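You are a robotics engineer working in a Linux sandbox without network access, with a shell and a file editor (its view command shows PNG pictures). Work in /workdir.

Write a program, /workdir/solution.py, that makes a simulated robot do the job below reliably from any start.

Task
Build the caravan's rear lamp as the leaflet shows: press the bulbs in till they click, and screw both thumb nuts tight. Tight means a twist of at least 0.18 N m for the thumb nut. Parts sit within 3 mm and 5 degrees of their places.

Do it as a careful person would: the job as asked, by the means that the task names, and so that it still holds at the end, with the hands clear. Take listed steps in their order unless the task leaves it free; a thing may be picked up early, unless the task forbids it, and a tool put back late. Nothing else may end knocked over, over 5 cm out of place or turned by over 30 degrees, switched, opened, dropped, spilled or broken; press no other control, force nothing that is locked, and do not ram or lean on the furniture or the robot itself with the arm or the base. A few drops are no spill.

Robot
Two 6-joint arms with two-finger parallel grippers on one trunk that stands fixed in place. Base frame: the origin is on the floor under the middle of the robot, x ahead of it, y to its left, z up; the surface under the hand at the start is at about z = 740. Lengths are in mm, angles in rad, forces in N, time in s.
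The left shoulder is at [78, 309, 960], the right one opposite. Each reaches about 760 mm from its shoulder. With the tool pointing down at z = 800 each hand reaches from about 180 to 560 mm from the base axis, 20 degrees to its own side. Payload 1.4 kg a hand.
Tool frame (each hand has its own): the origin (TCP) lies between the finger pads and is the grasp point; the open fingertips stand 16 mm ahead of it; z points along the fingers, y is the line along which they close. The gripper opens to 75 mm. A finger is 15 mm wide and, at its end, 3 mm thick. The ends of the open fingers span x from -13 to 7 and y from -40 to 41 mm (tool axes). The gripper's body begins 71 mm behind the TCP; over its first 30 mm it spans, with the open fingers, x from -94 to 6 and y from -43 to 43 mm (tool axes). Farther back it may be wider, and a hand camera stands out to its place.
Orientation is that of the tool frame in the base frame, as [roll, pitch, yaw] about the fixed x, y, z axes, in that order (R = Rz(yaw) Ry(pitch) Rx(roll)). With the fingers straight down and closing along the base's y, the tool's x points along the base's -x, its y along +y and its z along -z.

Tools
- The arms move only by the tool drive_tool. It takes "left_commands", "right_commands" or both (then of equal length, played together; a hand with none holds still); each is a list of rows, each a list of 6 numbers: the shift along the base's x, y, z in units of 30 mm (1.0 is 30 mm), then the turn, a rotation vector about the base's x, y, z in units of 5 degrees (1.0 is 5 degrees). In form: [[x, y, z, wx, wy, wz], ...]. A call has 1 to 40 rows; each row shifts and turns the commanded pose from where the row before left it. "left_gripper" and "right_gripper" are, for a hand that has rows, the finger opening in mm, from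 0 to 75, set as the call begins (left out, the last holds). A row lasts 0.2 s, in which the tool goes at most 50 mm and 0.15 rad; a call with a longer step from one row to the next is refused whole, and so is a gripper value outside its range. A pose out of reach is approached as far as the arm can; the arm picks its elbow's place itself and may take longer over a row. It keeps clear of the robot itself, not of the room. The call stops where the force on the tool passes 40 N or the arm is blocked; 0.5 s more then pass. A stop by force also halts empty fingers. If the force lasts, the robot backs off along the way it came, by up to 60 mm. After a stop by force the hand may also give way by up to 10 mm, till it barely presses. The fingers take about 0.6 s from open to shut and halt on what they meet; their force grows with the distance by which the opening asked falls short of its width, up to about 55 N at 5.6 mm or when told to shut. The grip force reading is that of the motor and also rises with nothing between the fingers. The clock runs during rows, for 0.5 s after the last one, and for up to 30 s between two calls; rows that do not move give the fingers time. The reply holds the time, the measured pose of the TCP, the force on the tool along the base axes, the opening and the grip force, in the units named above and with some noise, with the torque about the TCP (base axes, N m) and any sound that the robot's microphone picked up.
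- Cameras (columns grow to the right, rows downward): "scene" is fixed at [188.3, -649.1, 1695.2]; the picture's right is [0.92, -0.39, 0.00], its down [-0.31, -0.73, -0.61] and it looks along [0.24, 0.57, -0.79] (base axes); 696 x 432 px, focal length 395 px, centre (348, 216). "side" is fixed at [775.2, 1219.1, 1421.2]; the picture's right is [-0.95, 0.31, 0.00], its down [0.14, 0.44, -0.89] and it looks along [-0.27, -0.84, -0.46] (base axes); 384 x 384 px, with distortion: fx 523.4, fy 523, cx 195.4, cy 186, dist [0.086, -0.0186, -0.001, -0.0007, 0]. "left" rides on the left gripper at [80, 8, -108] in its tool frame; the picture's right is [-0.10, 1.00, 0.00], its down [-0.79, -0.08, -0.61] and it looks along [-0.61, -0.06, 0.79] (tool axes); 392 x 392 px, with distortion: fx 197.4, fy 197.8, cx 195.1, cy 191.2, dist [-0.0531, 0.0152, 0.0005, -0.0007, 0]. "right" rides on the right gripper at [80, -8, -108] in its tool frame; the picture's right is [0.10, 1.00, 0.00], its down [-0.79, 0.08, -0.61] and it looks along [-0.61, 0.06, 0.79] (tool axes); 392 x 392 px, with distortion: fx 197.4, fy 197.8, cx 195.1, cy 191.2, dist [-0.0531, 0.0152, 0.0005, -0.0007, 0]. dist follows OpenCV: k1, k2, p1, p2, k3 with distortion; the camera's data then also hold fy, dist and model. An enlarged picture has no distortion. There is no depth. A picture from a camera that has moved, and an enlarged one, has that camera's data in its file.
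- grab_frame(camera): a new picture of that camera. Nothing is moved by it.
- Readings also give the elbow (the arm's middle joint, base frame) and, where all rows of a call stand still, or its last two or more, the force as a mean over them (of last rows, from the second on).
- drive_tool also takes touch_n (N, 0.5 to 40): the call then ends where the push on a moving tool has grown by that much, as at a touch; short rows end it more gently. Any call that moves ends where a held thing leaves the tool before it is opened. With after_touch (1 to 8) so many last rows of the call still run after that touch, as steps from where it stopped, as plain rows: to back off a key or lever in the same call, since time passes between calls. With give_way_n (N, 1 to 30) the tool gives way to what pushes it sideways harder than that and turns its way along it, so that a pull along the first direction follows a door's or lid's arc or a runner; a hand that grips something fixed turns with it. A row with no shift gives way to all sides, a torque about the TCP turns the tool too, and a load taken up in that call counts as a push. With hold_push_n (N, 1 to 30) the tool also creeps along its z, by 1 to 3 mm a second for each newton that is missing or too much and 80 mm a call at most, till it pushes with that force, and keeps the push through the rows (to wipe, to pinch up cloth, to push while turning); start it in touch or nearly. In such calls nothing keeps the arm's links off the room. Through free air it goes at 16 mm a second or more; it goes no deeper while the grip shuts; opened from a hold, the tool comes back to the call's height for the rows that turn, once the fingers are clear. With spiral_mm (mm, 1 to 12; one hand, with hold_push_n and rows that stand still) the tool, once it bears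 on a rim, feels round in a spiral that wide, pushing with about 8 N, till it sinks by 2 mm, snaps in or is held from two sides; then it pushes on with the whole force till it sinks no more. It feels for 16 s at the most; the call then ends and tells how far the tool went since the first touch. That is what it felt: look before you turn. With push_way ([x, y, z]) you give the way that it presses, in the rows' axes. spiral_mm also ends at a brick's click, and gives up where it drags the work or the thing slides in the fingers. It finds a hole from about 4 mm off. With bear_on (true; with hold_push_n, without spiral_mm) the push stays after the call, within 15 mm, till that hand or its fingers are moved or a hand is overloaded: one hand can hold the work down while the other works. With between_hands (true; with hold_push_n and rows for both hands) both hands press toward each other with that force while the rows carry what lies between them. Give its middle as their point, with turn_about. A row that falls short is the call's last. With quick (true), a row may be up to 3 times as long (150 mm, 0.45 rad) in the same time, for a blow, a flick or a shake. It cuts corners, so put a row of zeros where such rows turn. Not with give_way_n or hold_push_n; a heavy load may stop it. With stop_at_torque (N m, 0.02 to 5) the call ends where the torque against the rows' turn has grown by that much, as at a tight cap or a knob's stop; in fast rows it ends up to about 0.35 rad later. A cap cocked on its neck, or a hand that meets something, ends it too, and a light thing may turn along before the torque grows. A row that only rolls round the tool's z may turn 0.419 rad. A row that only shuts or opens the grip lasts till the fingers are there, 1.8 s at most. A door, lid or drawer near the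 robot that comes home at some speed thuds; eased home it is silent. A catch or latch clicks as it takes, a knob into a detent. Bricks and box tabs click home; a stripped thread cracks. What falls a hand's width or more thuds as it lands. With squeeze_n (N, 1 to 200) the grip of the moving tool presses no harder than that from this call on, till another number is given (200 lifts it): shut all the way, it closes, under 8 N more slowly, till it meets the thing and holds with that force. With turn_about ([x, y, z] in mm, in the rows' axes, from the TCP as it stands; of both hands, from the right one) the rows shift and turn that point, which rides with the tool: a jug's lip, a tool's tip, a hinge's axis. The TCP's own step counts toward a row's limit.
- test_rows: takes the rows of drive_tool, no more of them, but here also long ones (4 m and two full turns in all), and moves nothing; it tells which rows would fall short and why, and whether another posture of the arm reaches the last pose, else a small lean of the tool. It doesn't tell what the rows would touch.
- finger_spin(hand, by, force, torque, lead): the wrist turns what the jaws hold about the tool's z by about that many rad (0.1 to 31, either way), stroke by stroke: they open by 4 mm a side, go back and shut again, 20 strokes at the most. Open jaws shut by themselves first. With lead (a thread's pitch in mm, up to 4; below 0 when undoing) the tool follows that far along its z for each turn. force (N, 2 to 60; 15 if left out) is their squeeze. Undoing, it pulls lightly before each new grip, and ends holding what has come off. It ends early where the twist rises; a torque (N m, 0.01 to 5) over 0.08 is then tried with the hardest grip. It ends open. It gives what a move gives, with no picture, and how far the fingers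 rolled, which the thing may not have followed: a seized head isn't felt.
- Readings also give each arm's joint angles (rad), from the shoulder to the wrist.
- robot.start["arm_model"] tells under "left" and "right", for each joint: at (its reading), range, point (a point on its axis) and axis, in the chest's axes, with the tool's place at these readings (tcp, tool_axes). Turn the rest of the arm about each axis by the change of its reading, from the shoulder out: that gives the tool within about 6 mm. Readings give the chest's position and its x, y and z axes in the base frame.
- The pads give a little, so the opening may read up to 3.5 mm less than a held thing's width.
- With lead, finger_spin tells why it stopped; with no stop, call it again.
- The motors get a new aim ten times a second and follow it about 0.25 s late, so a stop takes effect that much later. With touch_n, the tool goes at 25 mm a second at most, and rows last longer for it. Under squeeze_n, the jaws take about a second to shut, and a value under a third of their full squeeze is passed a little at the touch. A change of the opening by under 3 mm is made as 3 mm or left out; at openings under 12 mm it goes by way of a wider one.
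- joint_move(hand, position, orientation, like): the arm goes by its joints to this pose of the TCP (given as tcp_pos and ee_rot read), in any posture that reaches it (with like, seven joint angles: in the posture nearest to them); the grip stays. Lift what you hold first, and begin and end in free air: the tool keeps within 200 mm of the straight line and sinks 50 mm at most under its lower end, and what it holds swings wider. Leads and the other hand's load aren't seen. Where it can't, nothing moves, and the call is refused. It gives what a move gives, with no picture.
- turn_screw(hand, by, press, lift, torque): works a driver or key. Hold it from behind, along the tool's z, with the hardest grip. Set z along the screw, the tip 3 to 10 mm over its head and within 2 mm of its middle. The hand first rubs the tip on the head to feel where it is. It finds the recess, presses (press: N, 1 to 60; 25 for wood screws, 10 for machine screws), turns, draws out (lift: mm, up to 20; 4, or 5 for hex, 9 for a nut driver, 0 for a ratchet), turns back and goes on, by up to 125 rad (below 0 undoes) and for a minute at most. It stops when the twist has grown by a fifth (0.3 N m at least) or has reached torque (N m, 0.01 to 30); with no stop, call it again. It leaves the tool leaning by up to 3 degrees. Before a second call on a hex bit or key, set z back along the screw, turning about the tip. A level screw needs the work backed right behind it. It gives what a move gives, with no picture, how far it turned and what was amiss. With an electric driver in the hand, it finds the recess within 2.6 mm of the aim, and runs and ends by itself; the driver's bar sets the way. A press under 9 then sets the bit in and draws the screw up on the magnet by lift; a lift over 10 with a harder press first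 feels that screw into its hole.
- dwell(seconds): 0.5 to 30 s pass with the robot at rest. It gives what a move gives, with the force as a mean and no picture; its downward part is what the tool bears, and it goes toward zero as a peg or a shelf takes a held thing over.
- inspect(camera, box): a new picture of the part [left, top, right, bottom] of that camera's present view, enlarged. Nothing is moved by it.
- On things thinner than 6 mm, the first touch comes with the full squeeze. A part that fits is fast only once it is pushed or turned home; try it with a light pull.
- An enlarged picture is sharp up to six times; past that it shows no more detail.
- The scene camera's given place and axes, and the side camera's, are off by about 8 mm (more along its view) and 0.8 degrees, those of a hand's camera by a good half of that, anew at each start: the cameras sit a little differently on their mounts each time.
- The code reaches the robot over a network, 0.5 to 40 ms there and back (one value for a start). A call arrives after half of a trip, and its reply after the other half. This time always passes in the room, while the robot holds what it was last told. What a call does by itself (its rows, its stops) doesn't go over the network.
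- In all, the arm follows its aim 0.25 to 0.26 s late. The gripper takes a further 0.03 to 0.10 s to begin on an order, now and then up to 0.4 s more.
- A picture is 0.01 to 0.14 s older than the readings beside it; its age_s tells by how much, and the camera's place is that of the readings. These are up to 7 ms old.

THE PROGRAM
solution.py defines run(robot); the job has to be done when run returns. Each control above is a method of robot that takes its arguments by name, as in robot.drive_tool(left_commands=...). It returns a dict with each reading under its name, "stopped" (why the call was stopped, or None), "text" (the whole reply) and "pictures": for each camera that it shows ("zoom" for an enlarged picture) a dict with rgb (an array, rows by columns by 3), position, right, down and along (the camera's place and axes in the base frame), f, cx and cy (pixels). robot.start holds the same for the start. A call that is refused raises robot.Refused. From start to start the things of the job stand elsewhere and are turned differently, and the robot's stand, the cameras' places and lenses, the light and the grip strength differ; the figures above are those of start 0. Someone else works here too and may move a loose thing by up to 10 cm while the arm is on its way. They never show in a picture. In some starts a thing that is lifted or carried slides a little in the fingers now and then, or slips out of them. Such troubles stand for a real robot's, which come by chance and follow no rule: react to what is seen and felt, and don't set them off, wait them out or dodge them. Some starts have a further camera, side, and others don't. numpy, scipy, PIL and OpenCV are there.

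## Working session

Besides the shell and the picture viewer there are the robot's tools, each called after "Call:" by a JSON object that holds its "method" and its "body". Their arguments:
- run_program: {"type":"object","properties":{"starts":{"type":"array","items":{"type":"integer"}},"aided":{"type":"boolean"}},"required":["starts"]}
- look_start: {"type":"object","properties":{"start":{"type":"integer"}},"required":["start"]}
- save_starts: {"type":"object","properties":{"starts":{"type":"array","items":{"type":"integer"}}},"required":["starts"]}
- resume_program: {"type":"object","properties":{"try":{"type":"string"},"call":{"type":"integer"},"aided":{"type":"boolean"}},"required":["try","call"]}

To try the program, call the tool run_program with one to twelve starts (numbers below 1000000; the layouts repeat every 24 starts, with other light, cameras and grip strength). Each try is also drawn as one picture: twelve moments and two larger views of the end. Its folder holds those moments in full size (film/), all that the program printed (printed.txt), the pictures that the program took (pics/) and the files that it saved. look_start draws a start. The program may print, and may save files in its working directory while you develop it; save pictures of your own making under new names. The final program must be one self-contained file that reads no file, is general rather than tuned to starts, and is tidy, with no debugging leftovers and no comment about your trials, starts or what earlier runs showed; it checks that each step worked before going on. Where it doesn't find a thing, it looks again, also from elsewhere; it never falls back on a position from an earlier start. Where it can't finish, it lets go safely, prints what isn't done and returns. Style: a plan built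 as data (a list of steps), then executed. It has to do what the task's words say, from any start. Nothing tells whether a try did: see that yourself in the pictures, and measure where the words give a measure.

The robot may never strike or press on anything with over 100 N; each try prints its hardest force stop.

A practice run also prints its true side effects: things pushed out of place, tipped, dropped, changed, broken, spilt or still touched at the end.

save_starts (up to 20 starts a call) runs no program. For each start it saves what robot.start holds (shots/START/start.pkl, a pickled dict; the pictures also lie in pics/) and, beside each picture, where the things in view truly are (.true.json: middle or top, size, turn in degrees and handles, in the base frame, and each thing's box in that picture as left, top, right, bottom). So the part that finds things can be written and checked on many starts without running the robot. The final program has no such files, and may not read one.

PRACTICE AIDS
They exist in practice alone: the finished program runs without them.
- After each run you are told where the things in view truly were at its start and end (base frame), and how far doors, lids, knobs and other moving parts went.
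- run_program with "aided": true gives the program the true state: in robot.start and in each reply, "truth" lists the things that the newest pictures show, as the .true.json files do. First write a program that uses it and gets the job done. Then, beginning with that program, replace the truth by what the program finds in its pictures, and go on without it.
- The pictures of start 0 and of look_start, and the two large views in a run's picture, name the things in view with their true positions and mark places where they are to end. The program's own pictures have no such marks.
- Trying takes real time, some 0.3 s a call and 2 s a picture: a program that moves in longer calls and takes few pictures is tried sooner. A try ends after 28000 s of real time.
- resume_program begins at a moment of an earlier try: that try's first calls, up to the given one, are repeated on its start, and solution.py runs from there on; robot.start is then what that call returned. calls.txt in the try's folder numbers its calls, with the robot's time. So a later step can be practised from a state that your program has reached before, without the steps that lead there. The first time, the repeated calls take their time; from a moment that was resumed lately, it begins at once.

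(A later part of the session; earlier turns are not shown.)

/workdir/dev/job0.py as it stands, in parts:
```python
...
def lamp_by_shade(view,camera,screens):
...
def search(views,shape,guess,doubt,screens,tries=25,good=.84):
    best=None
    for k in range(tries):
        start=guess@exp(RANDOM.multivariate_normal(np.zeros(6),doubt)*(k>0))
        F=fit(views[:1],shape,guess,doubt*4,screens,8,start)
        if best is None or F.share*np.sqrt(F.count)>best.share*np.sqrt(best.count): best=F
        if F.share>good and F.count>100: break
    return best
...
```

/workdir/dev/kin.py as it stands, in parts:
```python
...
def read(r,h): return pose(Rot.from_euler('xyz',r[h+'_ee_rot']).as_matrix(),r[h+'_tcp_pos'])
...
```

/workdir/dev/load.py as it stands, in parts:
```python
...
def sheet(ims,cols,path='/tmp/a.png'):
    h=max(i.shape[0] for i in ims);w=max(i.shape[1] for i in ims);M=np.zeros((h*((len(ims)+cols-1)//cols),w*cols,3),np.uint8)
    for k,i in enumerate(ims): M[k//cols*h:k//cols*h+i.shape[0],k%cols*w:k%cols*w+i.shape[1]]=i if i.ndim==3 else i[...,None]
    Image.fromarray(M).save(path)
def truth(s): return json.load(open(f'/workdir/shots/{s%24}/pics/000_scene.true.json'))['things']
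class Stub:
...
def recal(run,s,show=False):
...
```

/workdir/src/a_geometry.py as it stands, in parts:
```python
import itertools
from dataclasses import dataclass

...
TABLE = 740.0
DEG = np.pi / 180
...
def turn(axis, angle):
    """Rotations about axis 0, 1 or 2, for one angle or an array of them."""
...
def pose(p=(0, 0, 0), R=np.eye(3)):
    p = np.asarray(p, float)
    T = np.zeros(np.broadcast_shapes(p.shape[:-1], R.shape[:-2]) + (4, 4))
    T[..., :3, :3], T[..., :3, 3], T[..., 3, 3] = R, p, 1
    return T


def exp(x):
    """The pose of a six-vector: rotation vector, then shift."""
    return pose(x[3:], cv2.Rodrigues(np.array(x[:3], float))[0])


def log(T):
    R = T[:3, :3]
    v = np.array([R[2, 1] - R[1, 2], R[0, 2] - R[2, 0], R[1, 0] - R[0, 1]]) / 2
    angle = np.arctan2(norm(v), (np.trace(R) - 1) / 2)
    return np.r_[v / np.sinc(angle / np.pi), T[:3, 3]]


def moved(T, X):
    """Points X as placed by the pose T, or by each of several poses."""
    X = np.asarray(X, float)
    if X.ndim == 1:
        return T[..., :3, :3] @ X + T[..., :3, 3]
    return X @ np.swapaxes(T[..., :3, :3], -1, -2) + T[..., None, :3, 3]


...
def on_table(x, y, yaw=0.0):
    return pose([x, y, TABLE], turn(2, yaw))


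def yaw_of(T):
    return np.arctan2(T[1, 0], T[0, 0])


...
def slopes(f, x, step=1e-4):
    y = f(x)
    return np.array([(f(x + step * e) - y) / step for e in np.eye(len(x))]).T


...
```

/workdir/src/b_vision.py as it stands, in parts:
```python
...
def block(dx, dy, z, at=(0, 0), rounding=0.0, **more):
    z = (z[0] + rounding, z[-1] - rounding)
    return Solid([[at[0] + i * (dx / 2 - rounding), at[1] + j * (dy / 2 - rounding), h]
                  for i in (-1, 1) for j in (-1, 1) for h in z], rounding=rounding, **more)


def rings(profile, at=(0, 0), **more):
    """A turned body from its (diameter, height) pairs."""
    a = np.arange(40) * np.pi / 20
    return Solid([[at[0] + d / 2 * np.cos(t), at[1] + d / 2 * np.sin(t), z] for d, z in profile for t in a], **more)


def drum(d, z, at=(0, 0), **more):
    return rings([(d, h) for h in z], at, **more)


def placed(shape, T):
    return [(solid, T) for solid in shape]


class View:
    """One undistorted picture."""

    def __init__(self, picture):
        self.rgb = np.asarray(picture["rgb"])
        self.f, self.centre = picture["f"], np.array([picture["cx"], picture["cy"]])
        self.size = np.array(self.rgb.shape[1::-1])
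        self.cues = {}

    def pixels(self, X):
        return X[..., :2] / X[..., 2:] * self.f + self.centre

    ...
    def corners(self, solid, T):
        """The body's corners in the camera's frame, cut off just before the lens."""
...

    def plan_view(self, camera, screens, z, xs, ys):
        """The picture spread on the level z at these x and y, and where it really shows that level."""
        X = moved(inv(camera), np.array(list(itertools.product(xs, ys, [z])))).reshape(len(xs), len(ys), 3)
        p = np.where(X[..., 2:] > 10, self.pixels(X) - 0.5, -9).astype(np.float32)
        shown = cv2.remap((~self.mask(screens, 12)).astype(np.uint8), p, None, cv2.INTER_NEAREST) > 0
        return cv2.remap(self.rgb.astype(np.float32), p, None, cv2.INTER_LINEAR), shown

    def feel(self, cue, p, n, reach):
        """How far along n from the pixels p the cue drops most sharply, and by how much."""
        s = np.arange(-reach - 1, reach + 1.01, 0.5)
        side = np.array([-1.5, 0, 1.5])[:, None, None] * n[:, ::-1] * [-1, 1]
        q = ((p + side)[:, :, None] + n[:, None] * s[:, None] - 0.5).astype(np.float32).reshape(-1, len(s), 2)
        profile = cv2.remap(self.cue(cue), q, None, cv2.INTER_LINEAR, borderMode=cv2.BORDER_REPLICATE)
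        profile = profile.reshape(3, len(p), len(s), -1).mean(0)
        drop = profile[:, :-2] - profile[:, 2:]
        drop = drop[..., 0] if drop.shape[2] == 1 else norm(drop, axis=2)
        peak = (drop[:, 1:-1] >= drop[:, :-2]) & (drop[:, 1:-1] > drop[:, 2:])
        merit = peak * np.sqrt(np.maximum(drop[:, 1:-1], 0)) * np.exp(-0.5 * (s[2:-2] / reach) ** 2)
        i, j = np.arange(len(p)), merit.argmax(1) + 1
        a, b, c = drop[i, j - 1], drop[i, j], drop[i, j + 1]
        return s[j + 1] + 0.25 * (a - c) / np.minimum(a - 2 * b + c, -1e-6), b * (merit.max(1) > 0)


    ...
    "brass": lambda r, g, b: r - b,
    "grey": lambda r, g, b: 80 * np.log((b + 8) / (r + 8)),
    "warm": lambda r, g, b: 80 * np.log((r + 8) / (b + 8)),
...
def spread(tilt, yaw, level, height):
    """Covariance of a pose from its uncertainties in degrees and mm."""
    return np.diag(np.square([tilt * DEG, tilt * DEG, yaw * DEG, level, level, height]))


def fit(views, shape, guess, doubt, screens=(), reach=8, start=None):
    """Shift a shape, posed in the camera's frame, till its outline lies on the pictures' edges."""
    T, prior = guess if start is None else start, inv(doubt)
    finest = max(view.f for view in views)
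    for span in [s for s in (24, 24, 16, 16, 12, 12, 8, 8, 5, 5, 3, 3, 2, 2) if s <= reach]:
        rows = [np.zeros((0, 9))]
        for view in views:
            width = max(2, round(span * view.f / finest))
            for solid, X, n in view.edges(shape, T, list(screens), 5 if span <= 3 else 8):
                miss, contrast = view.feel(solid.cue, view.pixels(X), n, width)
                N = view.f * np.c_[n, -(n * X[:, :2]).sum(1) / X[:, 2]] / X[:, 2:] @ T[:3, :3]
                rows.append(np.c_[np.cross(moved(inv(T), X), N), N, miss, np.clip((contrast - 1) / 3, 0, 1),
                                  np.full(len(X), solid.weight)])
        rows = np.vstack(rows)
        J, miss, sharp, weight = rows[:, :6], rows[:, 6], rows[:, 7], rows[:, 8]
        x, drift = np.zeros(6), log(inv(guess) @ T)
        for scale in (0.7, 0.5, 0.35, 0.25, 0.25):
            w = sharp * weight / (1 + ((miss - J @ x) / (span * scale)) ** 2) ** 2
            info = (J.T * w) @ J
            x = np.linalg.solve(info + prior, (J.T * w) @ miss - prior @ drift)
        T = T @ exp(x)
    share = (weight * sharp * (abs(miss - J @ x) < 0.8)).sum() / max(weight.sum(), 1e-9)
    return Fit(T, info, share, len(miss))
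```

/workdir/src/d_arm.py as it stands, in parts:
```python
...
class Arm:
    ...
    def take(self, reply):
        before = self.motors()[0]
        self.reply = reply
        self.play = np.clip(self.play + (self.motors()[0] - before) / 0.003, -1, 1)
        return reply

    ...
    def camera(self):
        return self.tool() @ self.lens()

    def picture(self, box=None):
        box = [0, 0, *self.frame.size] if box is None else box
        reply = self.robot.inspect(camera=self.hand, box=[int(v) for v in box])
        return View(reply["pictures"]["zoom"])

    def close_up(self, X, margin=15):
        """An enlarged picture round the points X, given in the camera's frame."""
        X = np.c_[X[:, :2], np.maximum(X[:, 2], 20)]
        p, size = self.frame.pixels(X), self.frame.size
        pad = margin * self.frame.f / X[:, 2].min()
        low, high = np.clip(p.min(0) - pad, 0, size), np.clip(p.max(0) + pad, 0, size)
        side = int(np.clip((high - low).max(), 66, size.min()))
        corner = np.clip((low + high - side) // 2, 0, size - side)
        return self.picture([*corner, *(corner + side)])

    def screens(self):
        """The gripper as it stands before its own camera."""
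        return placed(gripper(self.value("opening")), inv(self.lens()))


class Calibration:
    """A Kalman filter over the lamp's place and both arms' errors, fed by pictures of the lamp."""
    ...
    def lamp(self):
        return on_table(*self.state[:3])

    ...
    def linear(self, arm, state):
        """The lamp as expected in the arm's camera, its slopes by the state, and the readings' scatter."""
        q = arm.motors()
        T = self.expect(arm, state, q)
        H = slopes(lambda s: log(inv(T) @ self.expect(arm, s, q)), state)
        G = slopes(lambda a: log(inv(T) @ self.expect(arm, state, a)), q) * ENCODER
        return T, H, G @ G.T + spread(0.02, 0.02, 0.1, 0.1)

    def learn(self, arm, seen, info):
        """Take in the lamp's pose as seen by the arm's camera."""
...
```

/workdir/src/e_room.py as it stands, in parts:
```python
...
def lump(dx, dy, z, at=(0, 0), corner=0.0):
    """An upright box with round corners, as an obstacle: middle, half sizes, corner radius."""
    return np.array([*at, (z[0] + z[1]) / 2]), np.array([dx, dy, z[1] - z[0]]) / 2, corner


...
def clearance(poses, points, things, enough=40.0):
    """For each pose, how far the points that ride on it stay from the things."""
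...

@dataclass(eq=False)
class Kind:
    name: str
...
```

View /tmp/a.png

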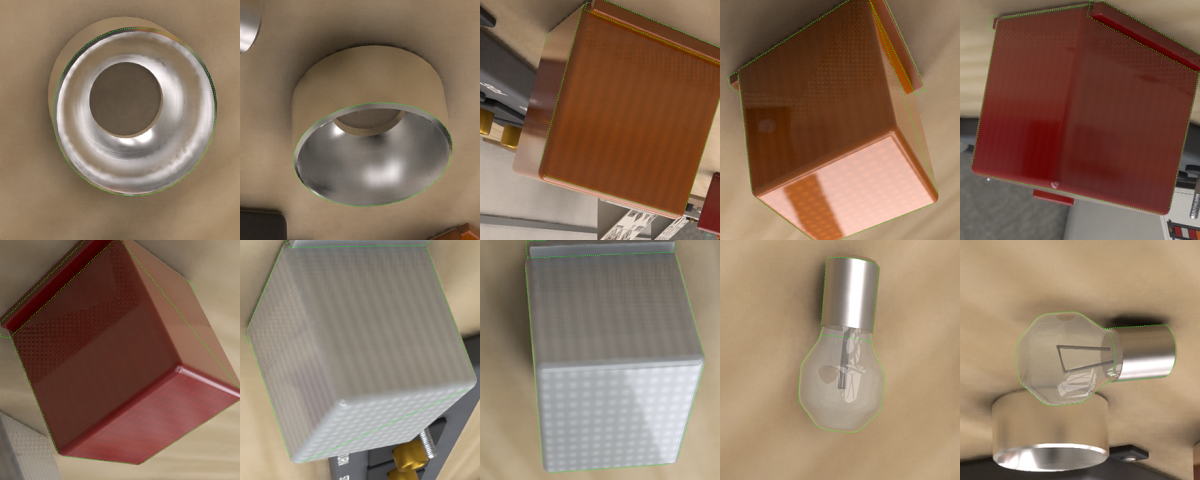

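```bash
cd /workdir
cat > /tmp/t15.py <<'E'
exec(open('/workdir/dev/load.py').read())
exec(open('/workdir/dev/job0.py').read().split('def posture')[0])
ims=[];out={}
for s in range(12):
    L=[l for l in pickle.load(open(f'/workdir/runs/007_start{s}/log.pkl','rb')) if 'pic' in l]
    lf=[t for l in L for t in l.get('truth') or [] if 'leaflet' in t['name']][0]
    cal=Calibration(Stub(s))
    for h,o in(('right',0),('left',21)):
        arm=cal.arms[h]; plays={}
        for i in range(6): arm.take(L[o+3*i]['r']); L[o+3*i]['play']=arm.play
        for i in (5,4,2,3):
            k=o+3*i; arm.reply=L[k]['r']; arm.play=L[k]['play']; V=[View(L[k+j]['pic']) for j in range(3)]; cam=arm.camera()
            if i==5:
                g=lamp_by_shade(V[0],cam,arm.screens())
                if h=='right': cal.state[:3]=g
                T=inv(cam)@on_table(*g); D=spread(1.5,2,8,12)
            else: T,H,S=cal.linear(arm,cal.state); D=H@cal.cover@H.T+S
            F=search(V,LAMP,T,D,arm.screens())
            if F.count<100 or F.share<.75: print('fail',s,h,i); continue
            F=fit(V[1:],LAMP,F.T,spread(3,3,20,20),arm.screens(),3); cal.learn(arm,F.T,F.info)
    out[s]=cal.state.copy()
    fr=[t for t in truth(s) if 'frame' in t['name']][0]
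    print(s,cal.state[:2].round(),round(cal.state[2]/DEG,1),lf['centre'],lf['size'] if s<2 else '',lf['yaw'],lf['tilt'],'frame',fr['centre'][:2],fr['yaw'])
    if s in(0,3):
        for h,k in(('right',6),('left',27),('right',3),('left',24)):
            arm=cal.arms[h]; arm.reply=L[k]['r']; rgb,ok=View(L[k]['pic']).plan_view(arm.camera(),arm.screens(),TABLE,np.arange(100,1100,4.),np.arange(-900,900,4.))
            ims.append((rgb*ok[...,None]).astype(np.uint8))
        A=np.array(ims[-4:]).astype(float); w=(A.sum(3,keepdims=True)>0); ims[-4:]=[((A*w).sum(0)/np.maximum(w.sum(0),1)).astype(np.uint8)]
pickle.dump(out,open('/workdir/dev/cal007.pkl','wb'))
sheet(ims,2)
E
python /tmp/t15.py
```

```text
Traceback (most recent call last):
  File "/tmp/t15.py", line 6, in <module>
    lf=[t for l in L for t in l.get('truth') or [] if 'leaflet' in t['name']][0]
       ~~~~~~~~~~~~~~~~~~~~~~~~~~~~~~~~~~~~~~~~~~~~~~~~~~~~~~~~~~~~~~~~~~~~~~^^^
IndexError: list index out of range
```

View /tmp/a.png

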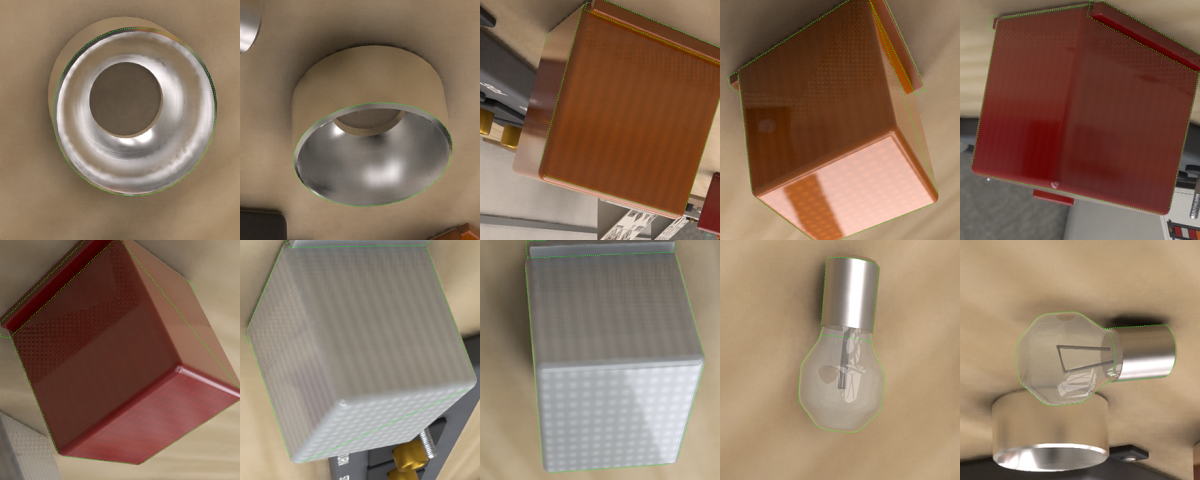

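```bash
cd /workdir && sed -i "/lf=\[t for/d; s/lf\['centre'\],lf\['size'\] if s<2 else '',lf\['yaw'\],lf\['tilt'\],//" /tmp/t15.py && python /tmp/t15.py
```

```text
0 [494.   3.] 0.1 frame [669.0, -37.0] -94.0
1 [499.  86.] -2.1 frame [587.0, 100.0] 90.0
2 [501. 146.] -0.4 frame [659.0, 256.0] -95.0
3 [488. -36.] 2.0 frame [621.0, -20.0] 83.0
4 [501. -56.] -0.8 frame [601.0, -23.0] 92.0
5 [501. 135.] -2.0 frame [617.0, 161.0] -90.0
6 [494. 100.] -0.1 frame [664.0, 70.0] -93.0
7 [487. -46.] 0.7 frame [632.0, -49.0] -84.0
8 [493.  53.] 0.7 frame [652.0, 101.0] -93.0
9 [479.  -7.] -1.0 frame [625.0, 61.0] -89.0
10 [496. -32.] 2.5 frame [680.0, -78.0] 80.0
11 [493. -51.] -0.1 frame [639.0, 48.0] -89.0
```

View /tmp/a.png

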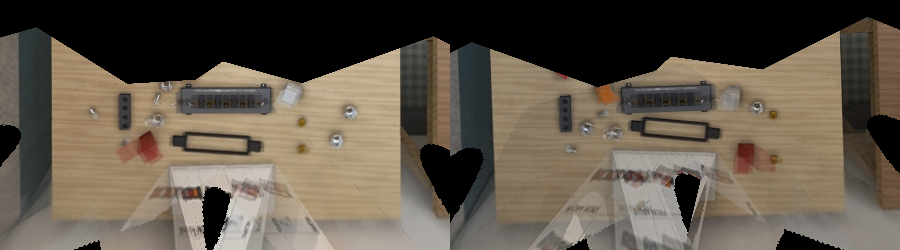

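```bash
cd /workdir && cat > /tmp/t16.py <<'E'
exec(open('/workdir/dev/load.py').read())
C=pickle.load(open('/workdir/dev/cal007.pkl','rb')); ims=[]
for s in range(12):
    L=[l for l in pickle.load(open(f'/workdir/runs/007_start{s}/log.pkl','rb')) if 'pic' in l]
    cal=Calibration(Stub(s)); cal.state[:]=C[s]; A=[];B=[]
    for h,k in(('right',6),('left',27),('right',15),('left',36)):
        arm=cal.arms[h]; arm.reply=L[k]['r']; v=View(L[k]['pic'])
        rgb,ok=v.plan_view(arm.camera(),arm.screens(),TABLE+3,np.arange(700,900,2.),np.arange(-500,600,2.))
        g=80*np.log((rgb[...,2]+8)/(rgb[...,0]+8)); g-=np.median(g[ok]); A.append(np.where(ok,(g>8)&(rgb.mean(2)>70),np.nan))
    import warnings; warnings.simplefilter('ignore')
    M=(np.nan_to_num(np.nanmin(A,0))>.5).astype(np.uint8); M=cv2.morphologyEx(M,cv2.MORPH_CLOSE,np.ones((5,5)))
    rows=M.sum(1); i=np.argmax(rows>100); ys=np.nonzero(cv2.morphologyEx(M[i+3:i+8],cv2.MORPH_OPEN,np.ones((3,15))).any(0))[0]*2-500
    x0,yc=700+2*i,(ys.min()+ys.max())/2; print(s,x0,ys.min(),ys.max(),'rel y',round(yc-cal.state[1]),end=' | ')
    P=pose([x0,yc,TABLE],turn(1,-55.3*DEG)); best=None
    for h,k in(('right',15),('left',36),('right',6),('left',27)):
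      for j in(1,2):
        arm=cal.arms[h]; arm.reply=L[k]['r']
        rgb,ok=View(L[k+j]['pic']).plan_view(inv(P)@arm.camera(),arm.screens(),0,np.arange(130,0,-1.),np.arange(210,-210,-1.))
        best=np.where(ok[...,None],rgb,0) if best is None else np.where((best.sum(2)==0)[...,None]&ok[...,None],rgb,best)
    ims.append(best.astype(np.uint8))
sheet(ims,3)
E
python /tmp/t16.py
```

```text
0 754 -224 194 rel y -18 | 1 748 -178 122 rel y -114 | 2 750 -44 372 rel y 18 | 3 700 -256 164 rel y -10 | 4 714 -234 478 rel y 178 | 5 734 -118 230 rel y -79 | 6 752 -204 214 rel y -95 | 7 700 -240 176 rel y 14 | 8 726 -96 322 rel y 60 | 9 714 -314 104 rel y -98 | 10 764 -212 204 rel y 28 | 11 726 -228 144 rel y 9 | 
```

View /tmp/a.png

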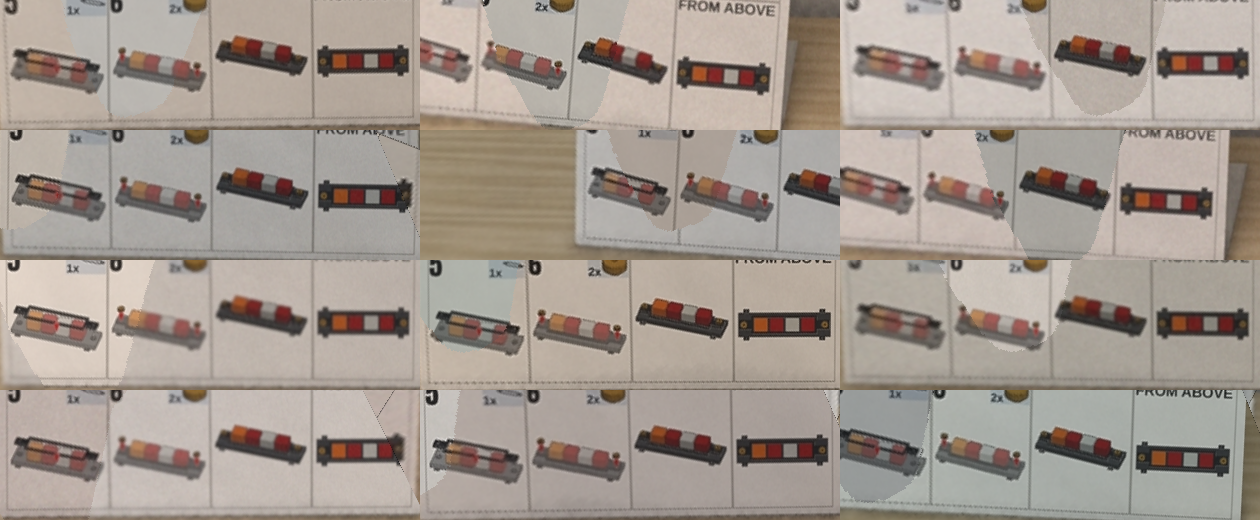

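```bash
cd /workdir && python - <<'E'
p='src/b_vision.py'; s=open(p).read()
a=s.index('    def plan_view'); b=s.index('    def feel')
s=s[:a]+s[b:]
s=s.replace('''    def __init__(self, picture):
        self.rgb = np.asarray(picture["rgb"])
        self.f, self.centre = picture["f"], np.array([picture["cx"], picture["cy"]])
''','''    def __init__(self, picture, finest=np.inf):
        rgb = np.asarray(picture["rgb"])
        width = round(rgb.shape[1] * min(1, finest / picture["f"]))
        scale = width / rgb.shape[1]
        self.rgb = cv2.resize(rgb, (width, round(rgb.shape[0] * scale)), interpolation=cv2.INTER_AREA)
        self.f, self.centre = picture["f"] * scale, np.array([picture["cx"], picture["cy"]]) * scale
''')
s=s.replace("(abs(miss - J @ x) < 0.8)","(abs(miss - J @ x) < 1.1)")
s=s.replace('''def fit(views''','''def carried(doubt, T):
    """The same covariance for a frame that lies at T in the old one."""
    A = slopes(lambda x: log(inv(T) @ exp(x) @ T), np.zeros(6))
    return A @ doubt @ A.T


def fit(views''')
open(p,'w').write(s)
p='src/d_arm.py'; s=open(p).read()
s=s.replace("def picture(self, box=None):","def picture(self, box=None, finest=np.inf):").replace('View(reply["pictures"]["zoom"])','View(reply["pictures"]["zoom"], finest)')
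s=s.replace("return self.picture([*corner, *(corner + side)])","return self.picture([*corner, *(corner + side)], 3 * X[:, 2].mean())")
open(p,'w').write(s)
p='src/e_room.py'; s=open(p).read()
s=s[:s.index('@dataclass(eq=False)\nclass Kind')]
open(p,'w').write(s)
E
cat > src/f_kit.py <<'E'
# ---------------------------------------------------------------- the kit


@dataclass(eq=False)
class Kind:
    name: str
    number: int
    shape: list          # what the cameras see
    lumps: list          # what the hands keep clear of
    tint: str            # its colour against the table
    level: float         # the height at which that colour is sought
    period: float        # the turn about the vertical after which it looks much the same (degrees; 0: any)
    rest: np.ndarray = field(default_factory=pose)      # how it lies on the table


@dataclass(eq=False)
class Thing:
    kind: Kind
    T: np.ndarray
    fitted: bool = False


def lens_kind(colour, number, cue, tint):
    shape = [block(55.6, 55.6, (0, 57.6), rounding=2.6, cue=cue, glossy=True)]
    shape += [block(55, 4, (0, 3.8), (0, y), cue=cue) for y in (-29.8, 29.8)]
    return Kind(colour + " lens", number, shape, [lump(56, 56, (0, 58)), lump(56, 64, (0, 4))], tint, 32, 90)


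BASE = Kind("lamp base", 1, LAMP, [lump(96, 364, (0, DECK)), lump(50, 236, (0, PAD_TOP))]
            + [lump(20, 20, (0, SOCKET_TOP), (0, y), 10) for y in SOCKETS]
            + [lump(14, 14, (0, STUD_TOP), (0, y), 7) for y in STUDS], "dark", DECK, 180)
LEAFLET = Kind("leaflet", 1, [block(110, 420, (-1, 0), (55, 0), cue="grey"), block(225, 424, (-1, 4), (212, 0))],
               [lump(325, 420, (-150, 0), (162, 0))], "pale", 12, 360, pose(R=turn(1, -55 * DEG)))
FRAME = Kind("frame", 1, [block(258, 6.6, (0.2, 11.1), (0, y), cue="dark") for y in (-32.2, 32.2)]
             + [block(7.5, 70, (0.2, 11.1), (x, 0), cue="dark") for x in (-125.2, 125.2)]
             + [block(55, 35.5, (0, 11.2), (x, 0), cue="dark") for x in (-149.4, 149.4)],
             [lump(259, 72, (0, 12)), lump(356, 36, (0, 12))], "dark", 6, 180)
HOLDER = Kind("bulb holder", 1, [block(43.6, 135.5, (0, 15.6), cue="dark")], [lump(44, 136, (0, 16))], "dark", 8, 180)
ORANGE, RED = lens_kind("orange", 1, "red", "orange"), lens_kind("red", 2, "red", "red")
WHITE = lens_kind("white", 1, "grey", "pale")
REFLECTOR = Kind("reflector", 4, [drum(45.3, (22.2,), cue="grey"), drum(45, (0, 21))],
                 [lump(46, 46, (0, 22), corner=23)], "pale", 22, 0)
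NUT = Kind("thumb nut", 2, [rings([(27.8, 5.4), (27.8, 14.9), (25.8, 16)], cue="warm"),
                            drum(17.4, (0, 5.4), cue="warm", weight=0.5), drum(6.9, (16,), cue="dark")],
           [lump(28, 28, (0, 16), corner=14)], "brass", 11, 0)
GLASS = 33.5         # the middle of a bulb's glass, above its foot
BULB = Kind("bulb", 4, [rings([(15, 19.9), (24.5, 28.1), (24.9, GLASS), (24.2, 38.1), (13.5, 44.2), (8, 45.4)], cue="grey"),
                        drum(14.8, (0, 19.9), cue="grey")],
            [lump(25, 25, (21, 46), corner=12.5), lump(15, 15, (0, 21), corner=7.5)], "pale", 11, 360,
            pose([0, 0, 12.6], turn(1, 81 * DEG)) @ pose([0, 0, -GLASS]))
LOOSE = (LEAFLET, FRAME, HOLDER, RED, ORANGE, WHITE, REFLECTOR, NUT, BULB)
STAND = Thing(Kind("robot's stand", 1, [block(400, 1200, (0, 160))], [lump(400, 1200, (0, 160))], "dark", 0, 0),
              on_table(-40, 0))


E
sed -i 's/from dataclasses import dataclass/from dataclasses import dataclass, field/' src/a_geometry.py
cat > src/g_finding.py <<'E'
# ---------------------------------------------------------------- finding things on the table

CELL = 2.5
XS, YS = np.arange(190, 880, CELL), np.arange(-680, 680, CELL)


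class Shot:
    """Pictures taken from one place, with the colours in them told against the table's wood."""

    def __init__(self, arm, views):
        self.views, self.camera, self.gripper = views, arm.camera(), arm.screens()
        self.plans = {}
        table = placed([block(640, 1300, (-1, 0), (540, 0))], inv(self.camera) @ on_table(0, 0))
        wood = np.vstack([v.rgb[v.mask(table) & ~v.mask(self.gripper, 8)] for v in views] + [[(150, 130, 105)]])
        wood = wood[wood[:, 2] < 0.9 * wood[:, 0]] + 8.0
        self.wood = np.exp(np.median(np.log(wood), 0))

    def screens(self, things):
        return self.gripper + [b for thing in things for b in placed(thing.kind.shape, inv(self.camera) @ thing.T)]

    def tint(self, view, name):
        """From -1 to 1: how clearly each pixel has this colour."""
        r, g, b = cv2.split(np.log((cv2.GaussianBlur(view.rgb.astype(np.float32), (0, 0), 1) + 8) / self.wood))
        dark, red, blue = (-0.55 - np.maximum(r, g)) / 0.15, r - g, b - g
        tests = {"dark": [dark, (blue - red) / 0.04], "pale": [-dark, (blue - red - 0.06) / 0.04],
                 "red": [(red - 0.2) / 0.1, (blue + 0.1 * red) / 0.08], "orange": [(red - 0.2) / 0.1, -(blue + 0.1 * red) / 0.08],
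                 "brass": [(-0.25 - blue) / 0.1, (0.32 - red) / 0.08]}
        return np.clip(np.min(tests[name], 0), -1, 1).astype(np.float32)

    def votes(self, kind, things):
        """The kind's colour on a plan of the table, and how much each cell of it counts."""
        X = moved(inv(self.camera), np.stack([*np.meshgrid(XS, YS, indexing="ij"),
                                              np.full((len(XS), len(YS)), TABLE + kind.level)], -1).reshape(-1, 3))
        X = X.reshape(len(XS), len(YS), 3)
        total, weight, screens = 0, 0, self.screens(things)
        for view in self.views:
            p = np.where(X[..., 2:] > 10, view.pixels(X) - 0.5, -9).astype(np.float32)
            shown = cv2.remap((~view.mask(screens, 3) & ~view.mask(self.gripper, 8)).astype(np.float32), p, None, cv2.INTER_NEAREST)
            shown *= np.minimum(1, (400 / norm(X, axis=2)) ** 3)
            total, weight = total + shown * cv2.remap(self.tint(view, kind.tint), p, None, cv2.INTER_LINEAR), weight + shown
        return total, weight


def footprint(kind, yaw):
    """Weights on the plan: up where the thing covers the table, down on a band round it."""
    T = pose(R=turn(2, yaw)) @ kind.rest
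    half = int(max(norm(moved(T, solid.points)[:, :2], axis=1).max() for solid in kind.shape) / CELL) + 8
    inside, behind = np.zeros((2, 2 * half + 1, 2 * half + 1), np.uint8)
    for solid in kind.shape:
        hull = cv2.convexHull((8 * (moved(T, solid.points)[:, 1::-1] / CELL + half)).astype(np.int32))
        cv2.fillConvexPoly(inside if solid.cue else behind, hull, 1, shift=3)
    band = (cv2.distanceTransform(1 - inside, cv2.DIST_L2, 3) < 6) & (inside + behind == 0)
    return (inside / inside.sum() - band / band.sum()).astype(np.float32) / 2


def likely_places(shots, kind, things, yaws=None):
    """Where the plan looks most like this kind, best first: score and pose on the table."""
    total, weight = np.sum([shot.votes(kind, things) for shot in shots], 0)
    plan = np.where(weight > 0.05, total / np.maximum(weight, 0.05), -0.3).astype(np.float32)
    if yaws is None:
        yaws = np.arange(0, max(kind.period, 1), 3 if kind is FRAME else 15) * DEG
    scores = np.array([cv2.filter2D(plan, -1, footprint(kind, yaw), borderType=cv2.BORDER_REPLICATE) for yaw in yaws])
    best = scores.max(0)
    while best.max() > 0.2:
        i, j = np.unravel_index(best.argmax(), best.shape)
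        yield best[i, j], on_table(XS[i], YS[j], yaws[scores[:, i, j].argmax()])
        best[max(i - 8, 0):i + 9, max(j - 8, 0):j + 9] = 0


def settle_on(shot, kind, places, things, level=8, yaw=10):
    """The best fit of a thing lying on the table, from these first guesses."""
    screens, doubt = shot.screens(things), carried(spread(0.3, yaw, level, 0.7), kind.rest)
    fits = [fit(shot.views, kind.shape, inv(shot.camera) @ T @ kind.rest, doubt, screens, 12) for T in places]
    best = max(fits, key=lambda f: f.share)
    T = shot.camera @ best.T @ inv(kind.rest)
    return on_table(*T[:2, 3], yaw_of(T)), best


def in_sight(shot, kind, T, things):
    """The share of the thing that the shot should show, and how clearly that part has its colour."""
    body, screens = placed([s for s in kind.shape if s.cue], inv(shot.camera) @ T), shot.screens(things)
    shown, colour, whole = 0, 0, 1
    for view in shot.views:
        mask = view.mask(body) & ~view.mask(screens, 2)
        if mask.sum() > shown:
            shown, colour = mask.sum(), shot.tint(view, kind.tint)[mask].mean()
            points = np.vstack([view.corners(solid, B) for solid, B in body])
            whole = max(view.mask(body).sum(), shown)
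            p = view.pixels(points)
            whole /= max(((p > 0) & (p < view.size)).all(1).mean(), 0.05)
    return shown / whole, colour, shown


E
cat > /tmp/t17.py <<'E'
exec(open('/workdir/dev/load.py').read())
C=pickle.load(open('/workdir/dev/cal007.pkl','rb'))
NAMES={'frame':'lens frame','reflector':'lamp reflector','bulb':'light bulb'}
def shots_of(s):
    L=[l for l in pickle.load(open(f'/workdir/runs/007_start{s}/log.pkl','rb')) if 'pic' in l]
    cal=Calibration(Stub(s)); cal.state[:]=C[s]; shots=[]
    for h,o in(('right',0),('left',21)):
        arm=cal.arms[h]
        for i in range(6): arm.take(L[o+3*i]['r']); shots.append(Shot(arm,[View(L[o+3*i+j]['pic']) for j in(1,2)]))
    return cal,shots
if __name__=='__main__':
 for s in map(int,sys.argv[1:]):
    cal,shots=shots_of(s); things=[Thing(BASE,cal.lamp()),STAND]; t0=time.time()
    for kind in LOOSE:
        tr=np.array([t['centre'][:2] for t in truth(s) if t['name']==NAMES.get(kind.name,kind.name)]).reshape(-1,2); o=[]
        for n,(score,T) in enumerate(likely_places(shots,kind,things,np.arange(-10,11,2)*DEG if kind is LEAFLET else None)):
            if n>kind.number: break
            vis=sorted([(in_sight(sh,kind,T@kind.rest,things),i) for i,sh in enumerate(shots)],key=lambda a:-a[0][0]**4*a[0][2]**.5)
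            sh=shots[vis[0][1]]; W,F=settle_on(sh,kind,[T@pose(R=turn(2,a*DEG)) for a in ((0,15,30,45,60,75) if kind.period==90 else (0,))],things)
            c=moved(W@kind.rest,[0,0,23 if kind is BULB else 0]); d=norm(tr-c[:2],axis=1).min() if len(tr) else -1
            o.append(f'{score:.2f}/{F.share:.2f}/{in_sight(sh,kind,W@kind.rest,things)[1]:.1f}/{d:.0f}')
            if n<kind.number: things.append(Thing(kind,W@kind.rest))
        print(kind.name[:3],*o,end=' | ')
    print('t',round(time.time()-t0))
E
python /tmp/t17.py 0 1 8 & python /tmp/t17.py 3 9 > /tmp/o2; wait; cat /tmp/o2
```

```text
lea 0.89/0.78/0.8/-1 0.78/0.88/0.0/-1 | fra 0.77/0.94/0.8/3 0.48/0.95/0.0/3 | bul 0.88/1.00/0.9/4 0.68/0.87/-1.0/10 | red 0.63/0.86/0.8/2 0.49/0.54/0.6/6 0.40/0.29/-1.0/29 | ora 0.48/0.70/0.9/4 0.43/0.75/-1.0/3 | whi 0.56/0.06/-0.5/251 0.53/0.79/1.0/3 | ref 0.83/0.93/0.8/2 0.82/0.91/0.8/4 0.75/0.83/0.8/3 0.54/0.26/0.2/243 0.50/0.18/0.2/143 | thu 0.88/0.62/0.8/2 0.83/0.55/0.7/2 0.20/0.00/-1.0/401 | bul 0.84/0.63/0.7/4 0.81/0.33/0.6/4 0.79/0.52/0.8/5 0.67/0.09/-1.0/4 0.58/0.34/-1.0/9 | t 14
lea 0.83/0.87/0.8/-1 0.74/0.79/0.0/-1 | fra 0.71/0.92/0.8/18 0.43/0.85/-0.9/27 | bul 0.85/1.00/0.9/19 0.65/1.00/0.0/19 | red 0.61/0.34/0.2/62 0.57/0.80/0.4/11 0.47/0.55/0.5/27 | ora 0.51/0.74/0.9/11 0.39/0.66/0.0/11 | whi 0.57/0.76/1.0/24 0.56/0.26/-1.0/48 | ref 0.84/1.00/0.9/25 0.80/1.00/0.9/20 0.78/0.55/0.7/7 0.77/0.94/0.8/26 0.58/0.34/0.3/265 | thu 0.89/0.94/0.9/13 0.89/1.00/0.9/22 0.21/0.35/-0.2/169 | bul 0.83/0.60/0.7/15 0.80/0.72/0.7/24 0.79/0.31/0.6/17 0.78/0.45/0.8/13 0.68/0.18/-0.8/21 | t 13
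lea 0.88/0.75/0.8/-1 0.79/0.00/-1.0/-1 | fra 0.78/0.94/0.7/6 0.50/0.94/0.0/6 | bul 0.87/1.00/1.0/4 0.67/0.71/-1.0/17 | red 0.66/0.82/0.8/2 0.57/0.30/0.3/27 0.47/0.45/0.5/8 | ora 0.51/0.74/0.9/1 0.34/0.74/0.0/1 | whi 0.64/0.81/1.0/5 0.55/0.07/-0.5/585 | ref 0.83/0.76/0.9/6 0.80/1.00/0.7/8 0.80/0.85/0.7/5 0.79/0.69/0.7/5 0.54/0.26/0.1/138 | thu 0.88/0.50/0.8/8 0.86/0.56/0.8/5 0.22/0.50/-0.0/485 | bul 0.83/0.48/0.6/4 0.82/0.38/0.5/2 0.81/0.58/0.6/5 0.80/0.57/0.5/5 0.68/0.41/-0.8/10 | t 8
lea 0.87/0.76/0.8/-1 0.78/0.35/0.5/-1 | fra 0.78/0.95/0.8/20 0.51/0.96/0.0/20 | bul 0.86/1.00/0.9/17 0.68/0.77/-1.0/30 | red 0.64/0.51/0.8/12 0.50/0.63/0.7/29 0.38/0.18/-1.0/27 | ora 0.58/0.59/0.9/14 0.54/0.90/0.0/12 | whi 0.54/0.64/1.0/21 0.52/0.07/-0.5/465 | ref 0.82/0.77/0.8/19 0.80/0.78/0.9/18 0.80/0.70/0.8/25 0.63/0.95/0.5/19 0.62/0.37/0.4/93 | thu 0.85/0.89/0.8/26 0.80/0.76/0.7/33 | bul 0.83/0.59/0.8/17 0.81/0.52/0.9/8 0.80/0.54/0.8/9 0.79/0.71/0.8/22 0.70/0.38/-0.6/23 | t 13
lea 0.87/0.72/0.8/-1 0.78/0.08/0.0/-1 | fra 0.77/0.95/0.8/18 0.48/0.95/0.0/18 | bul 0.86/1.00/0.9/25 0.65/0.74/-1.0/12 | red 0.64/0.64/0.7/9 0.63/0.44/0.7/23 0.48/0.44/0.0/23 | ora 0.65/0.63/0.9/25 0.49/0.44/-0.2/39 | whi 0.53/0.12/-0.5/127 0.48/0.11/0.0/571 | ref 0.78/0.93/0.7/13 0.77/0.77/0.9/17 0.69/0.83/0.9/19 0.50/0.25/0.0/321 0.50/0.17/0.1/77 | thu 0.88/0.95/0.8/15 0.79/0.67/0.7/14 0.21/0.93/-1.0/502 | bul 0.80/0.44/0.8/21 0.78/0.56/0.8/29 0.77/0.32/0.9/22 0.67/0.19/-0.7/26 0.62/0.26/-0.9/20 | t 13
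```

```bash
cd /workdir && sed -i 's/"grey": lambda r, g, b: 80/"grey": lambda r, g, b: 130/' src/b_vision.py && cat >> src/g_finding.py <<'E'
def lens_turn(shot, kind, T, things):
    """The lens's place turned so that its flanges lie where they are seen, and how clearly."""
    screens, merits = shot.screens(things), []
    for quarter in (0, 1):
        C, hits = inv(shot.camera) @ T @ pose(R=turn(2, quarter * np.pi / 2)), 0
        for view in shot.views:
            flanges = view.mask(placed(kind.shape[1:], C)) & ~view.mask(screens + placed(LENS_BODY, C), 1)
            hits += shot.tint(view, kind.tint)[flanges].sum() * (C[2, 3] / view.f) ** 2
        merits.append(hits)
    return T @ pose(R=turn(2, np.argmax(merits) * np.pi / 2)), abs(merits[0] - merits[1])


def confirm(shots, kind, T, things):
    """The thing of this kind near the place T, if the clearest shots bear it out."""
    sights = [in_sight(shot, kind, T @ kind.rest, things) for shot in shots]
    order = np.argsort([-share ** 4 * np.sqrt(pixels) for share, _, pixels in sights])
    turns = range(0, 90, 15) if kind.period == 90 else [0]
    best, most = None, 0.0
    for shot in [shots[i] for i in order[:3] if sights[i][0] > 0.3]:
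        place, found = settle_on(shot, kind, [T @ pose(R=turn(2, a * DEG)) for a in turns], things)
        colour = in_sight(shot, kind, place @ kind.rest, things)[1]
        if colour > 0.5 and found.share > 0.4 and colour * found.share > most and found.count > 10:
            best, most = place, colour * found.share
        if most > 0.6:
            break
    if best is None:
        return None
    if kind.period == 90:
        best = max((lens_turn(shot, kind, best, things) for shot in shots), key=lambda answer: answer[1])[0]
    return Thing(kind, best @ kind.rest)


def find_things(shots, things):
    """Add to the list whatever of the kit is missing from it and shows in these shots."""
    for kind in LOOSE:
        yaws = np.arange(-12, 13, 2) * DEG if kind is LEAFLET else None
        for _ in range(kind.number - sum(thing.kind is kind for thing in things)):
            places = itertools.islice(likely_places(shots, kind, things, yaws), 6)
            found = (confirm(shots, kind, T, things) for score, T in places if score > 0.35)
            thing = next((thing for thing in found if thing and stands_free(thing, things)), None)
            if thing is None:
                break
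            things.append(thing)


def stands_free(thing, things):
    cores = np.array([middle for middle, _, _ in thing.kind.lumps[:1]])
    return thing.kind is LEAFLET or clearance(thing.T[None], cores, [t for t in things if t.kind is not FRAME])[0] > 6


E
sed -i 's/^WHITE = lens_kind.*/&\nLENS_BODY = [block(56, 56, (0, 58))]/' src/f_kit.py
cat > /tmp/t18.py <<'E'
__name__='x'; exec(open('/tmp/t17.py').read())
for s in map(int,sys.argv[1:]):
    cal,shots=shots_of(s); things=[Thing(BASE,cal.lamp()),STAND]; t0=time.time(); find_things(shots,things); A=[];B=[];N=[];Y=[]
    for th in things[2:]:
        k=th.kind; tr=[t for t in truth(s) if t['name']==NAMES.get(k.name,k.name)]
        if not tr: lf=th.T[:2,3].round(); continue
        c=moved(th.T,[0,0,23 if k is BULB else 0])[:2]; t=min(tr,key=lambda t:norm(t['centre'][:2]-c)); A.append(c);B.append(t['centre'][:2]);N.append(k.name[:3])
        if k.period==90: Y.append(int((yaw_of(th.T)/DEG-t['yaw']+90)%180-90))
    A,B=np.array(A),np.array(B); M,_=cv2.estimateAffinePartial2D(B,A,method=cv2.LMEDS); e=norm(B@M[:,:2].T+M[:,2]-A,axis=1)
    print(s,'n',len(A),'missing',[k.name for k in LOOSE if sum(t.kind is k for t in things)<k.number],'med',np.median(e).round(1),[(n,int(x)) for n,x in zip(N,e) if x>7],'yaw',Y,'rot',np.degrees(M[1,0]).round(1),'shift',(M@[500,0,1]-[500,0]).round(),'leaf',lf,'t',round(time.time()-t0),Stub(s).start['chest position'],Stub(s).start['chest axes'][0])
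E
python /tmp/t18.py 0 1 2 3 4 5 & python /tmp/t18.py 6 7 8 9 10 11 > /tmp/o2; wait; cat /tmp/o2
```

```text
0 n 16 missing [] med 0.9 [] yaw [0, -2, 0, 0] rot 0.1 shift [-1.  3.] leaf [757. -15.] t 21 [0.0, -0.1, 960.0] [1.0, 0.0004, 0.0]
1 n 16 missing [] med 1.2 [] yaw [-5, -1, -1, -1] rot -2.2 shift [  0. -14.] leaf [751.  34.] t 23 [0.1, 0.0, 960.1] [1.0, 0.0, 0.0]
2 n 16 missing [] med 1.2 [] yaw [0, -1, 1, 0] rot -0.4 shift [ 5. -4.] leaf [752. 166.] t 28 [-0.1, -0.0, 960.1] [1.0, 0.0, 0.0]
3 n 16 missing [] med 1.2 [] yaw [2, 7, 0, 2] rot 1.9 shift [-9. 14.] leaf [703. -44.] t 30 [-0.0, 0.0, 960.2] [1.0, 0.0, 0.0]
4 n 16 missing [] med 0.8 [] yaw [0, -5, 0, 0] rot -0.9 shift [ 6. -6.] leaf [717. -21.] t 45 [0.1, 0.1, 960.1] [1.0, 0.0004, 0.0]
5 n 16 missing [] med 1.6 [] yaw [1, -1, -2, -3] rot -2.0 shift [  1. -16.] leaf [736.  96.] t 48 [0.1, -0.2, 960.2] [1.0, 0.0004, 0.0]
6 n 16 missing [] med 1.1 [] yaw [0, 0, 0, 0] rot -0.2 shift [-2. -0.] leaf [756.   8.] t 24 [0.0, -0.0, 959.9] [1.0, 0.0004, 0.0]
7 n 15 missing ['orange lens'] med 1.0 [] yaw [0, 0, 0] rot 0.7 shift [-9.  4.] leaf [699. -35.] t 24 [0.1, 0.1, 960.0] [1.0, 0.0, 0.0]
8 n 16 missing [] med 0.7 [] yaw [0, 1, 1, 0] rot 0.6 shift [-2.  3.] leaf [729. 116.] t 27 [0.1, -0.1, 960.1] [1.0, 0.0004, 0.0]
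9 n 16 missing [] med 1.1 [] yaw [0, 1, 0, -1] rot -1.1 shift [-17.  -8.] leaf [ 719. -107.] t 33 [-0.2, -0.1, 960.0] [1.0, 0.0004, 0.0]
10 n 16 missing [] med 1.4 [] yaw [1, 1, 2, 3] rot 2.5 shift [-1. 18.] leaf [767.  -4.] t 52 [0.1, 0.1, 959.9] [1.0, 0.0, 0.0]
11 n 16 missing [] med 1.0 [] yaw [0, 0, 0, 0] rot -0.1 shift [-2. -1.] leaf [730. -18.] t 39 [0.0, -0.2, 959.7] [1.0, 0.0, 0.0]
```

```bash
cd /workdir && cat > /tmp/t19.py <<'E'
__name__='x'; exec(open('/tmp/t17.py').read())
for s in (7,0,9,10,4):
  cal,shots=shots_of(s); things=[Thing(BASE,cal.lamp()),STAND]
  for nm,K in(('orange lens',ORANGE),('red lens',RED)):
    t=[t for t in truth(s) if t['name']==nm][0]; T=on_table(*t['centre'][:2],t['yaw']*DEG); o=[]
    for sh in shots:
        for v in sh.views:
            m=v.mask(placed([block(25,25,(15,45))],inv(sh.camera)@T))&~v.mask(sh.gripper,3)
            if m.sum()>150: c=np.log((np.median(v.rgb[m],0)+8)/sh.wood); o.append(f'{c[0]-c[1]:.2f},{c[2]-c[1]:.2f}')
    print(s,nm,t['centre'][:2],*o[:7])
  if s==7: print([(round(a,2),T[:2,3]) for a,T in itertools.islice(likely_places(shots,ORANGE,things),3)])
E
python /tmp/t19.py
```

```text
7 orange lens [318.0, -190.0] 0.17,0.06 0.19,-0.00 0.49,-0.97
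7 red lens [462.0, 289.0] 0.62,-0.02 0.68,-0.00 0.83,0.17 0.96,0.15 1.06,0.13 1.06,0.13 0.93,0.16
[(np.float32(0.34), array([ 312.5, -190. ])), (np.float32(0.25), array([ 335., -190.])), (np.float32(0.25), array([ 315. , -212.5]))]
0 orange lens [373.0, -143.0] 0.36,-0.34 0.44,-0.70 0.43,-0.55 0.46,-0.74 0.45,-0.70
0 red lens [347.0, 253.0] 0.62,-0.00 0.72,0.16 0.72,0.21 1.67,0.06 0.79,0.15
9 orange lens [407.0, -455.0] 0.43,-0.68 0.41,-0.51 0.41,-0.52 0.36,-0.48 0.41,-0.60 0.43,-0.58
9 red lens [420.0, 421.0] 0.68,0.07 1.01,0.12 1.03,0.10 0.88,0.10 1.07,0.11
10 orange lens [289.0, -100.0] 0.39,-0.40 0.43,-0.75 0.43,-0.76 0.46,-0.74 0.44,-0.64
10 red lens [371.0, 8.0] 0.55,-0.03 0.61,-0.02 0.84,0.04 0.83,0.05 0.73,0.07 0.69,0.06 1.10,0.17
4 orange lens [494.0, -341.0] 0.40,-0.41 0.39,-0.43 0.42,-0.55 0.42,-0.44 0.46,-0.59
4 red lens [366.0, 151.0] 0.67,0.01 0.75,0.16 0.62,0.06 0.96,0.14
```

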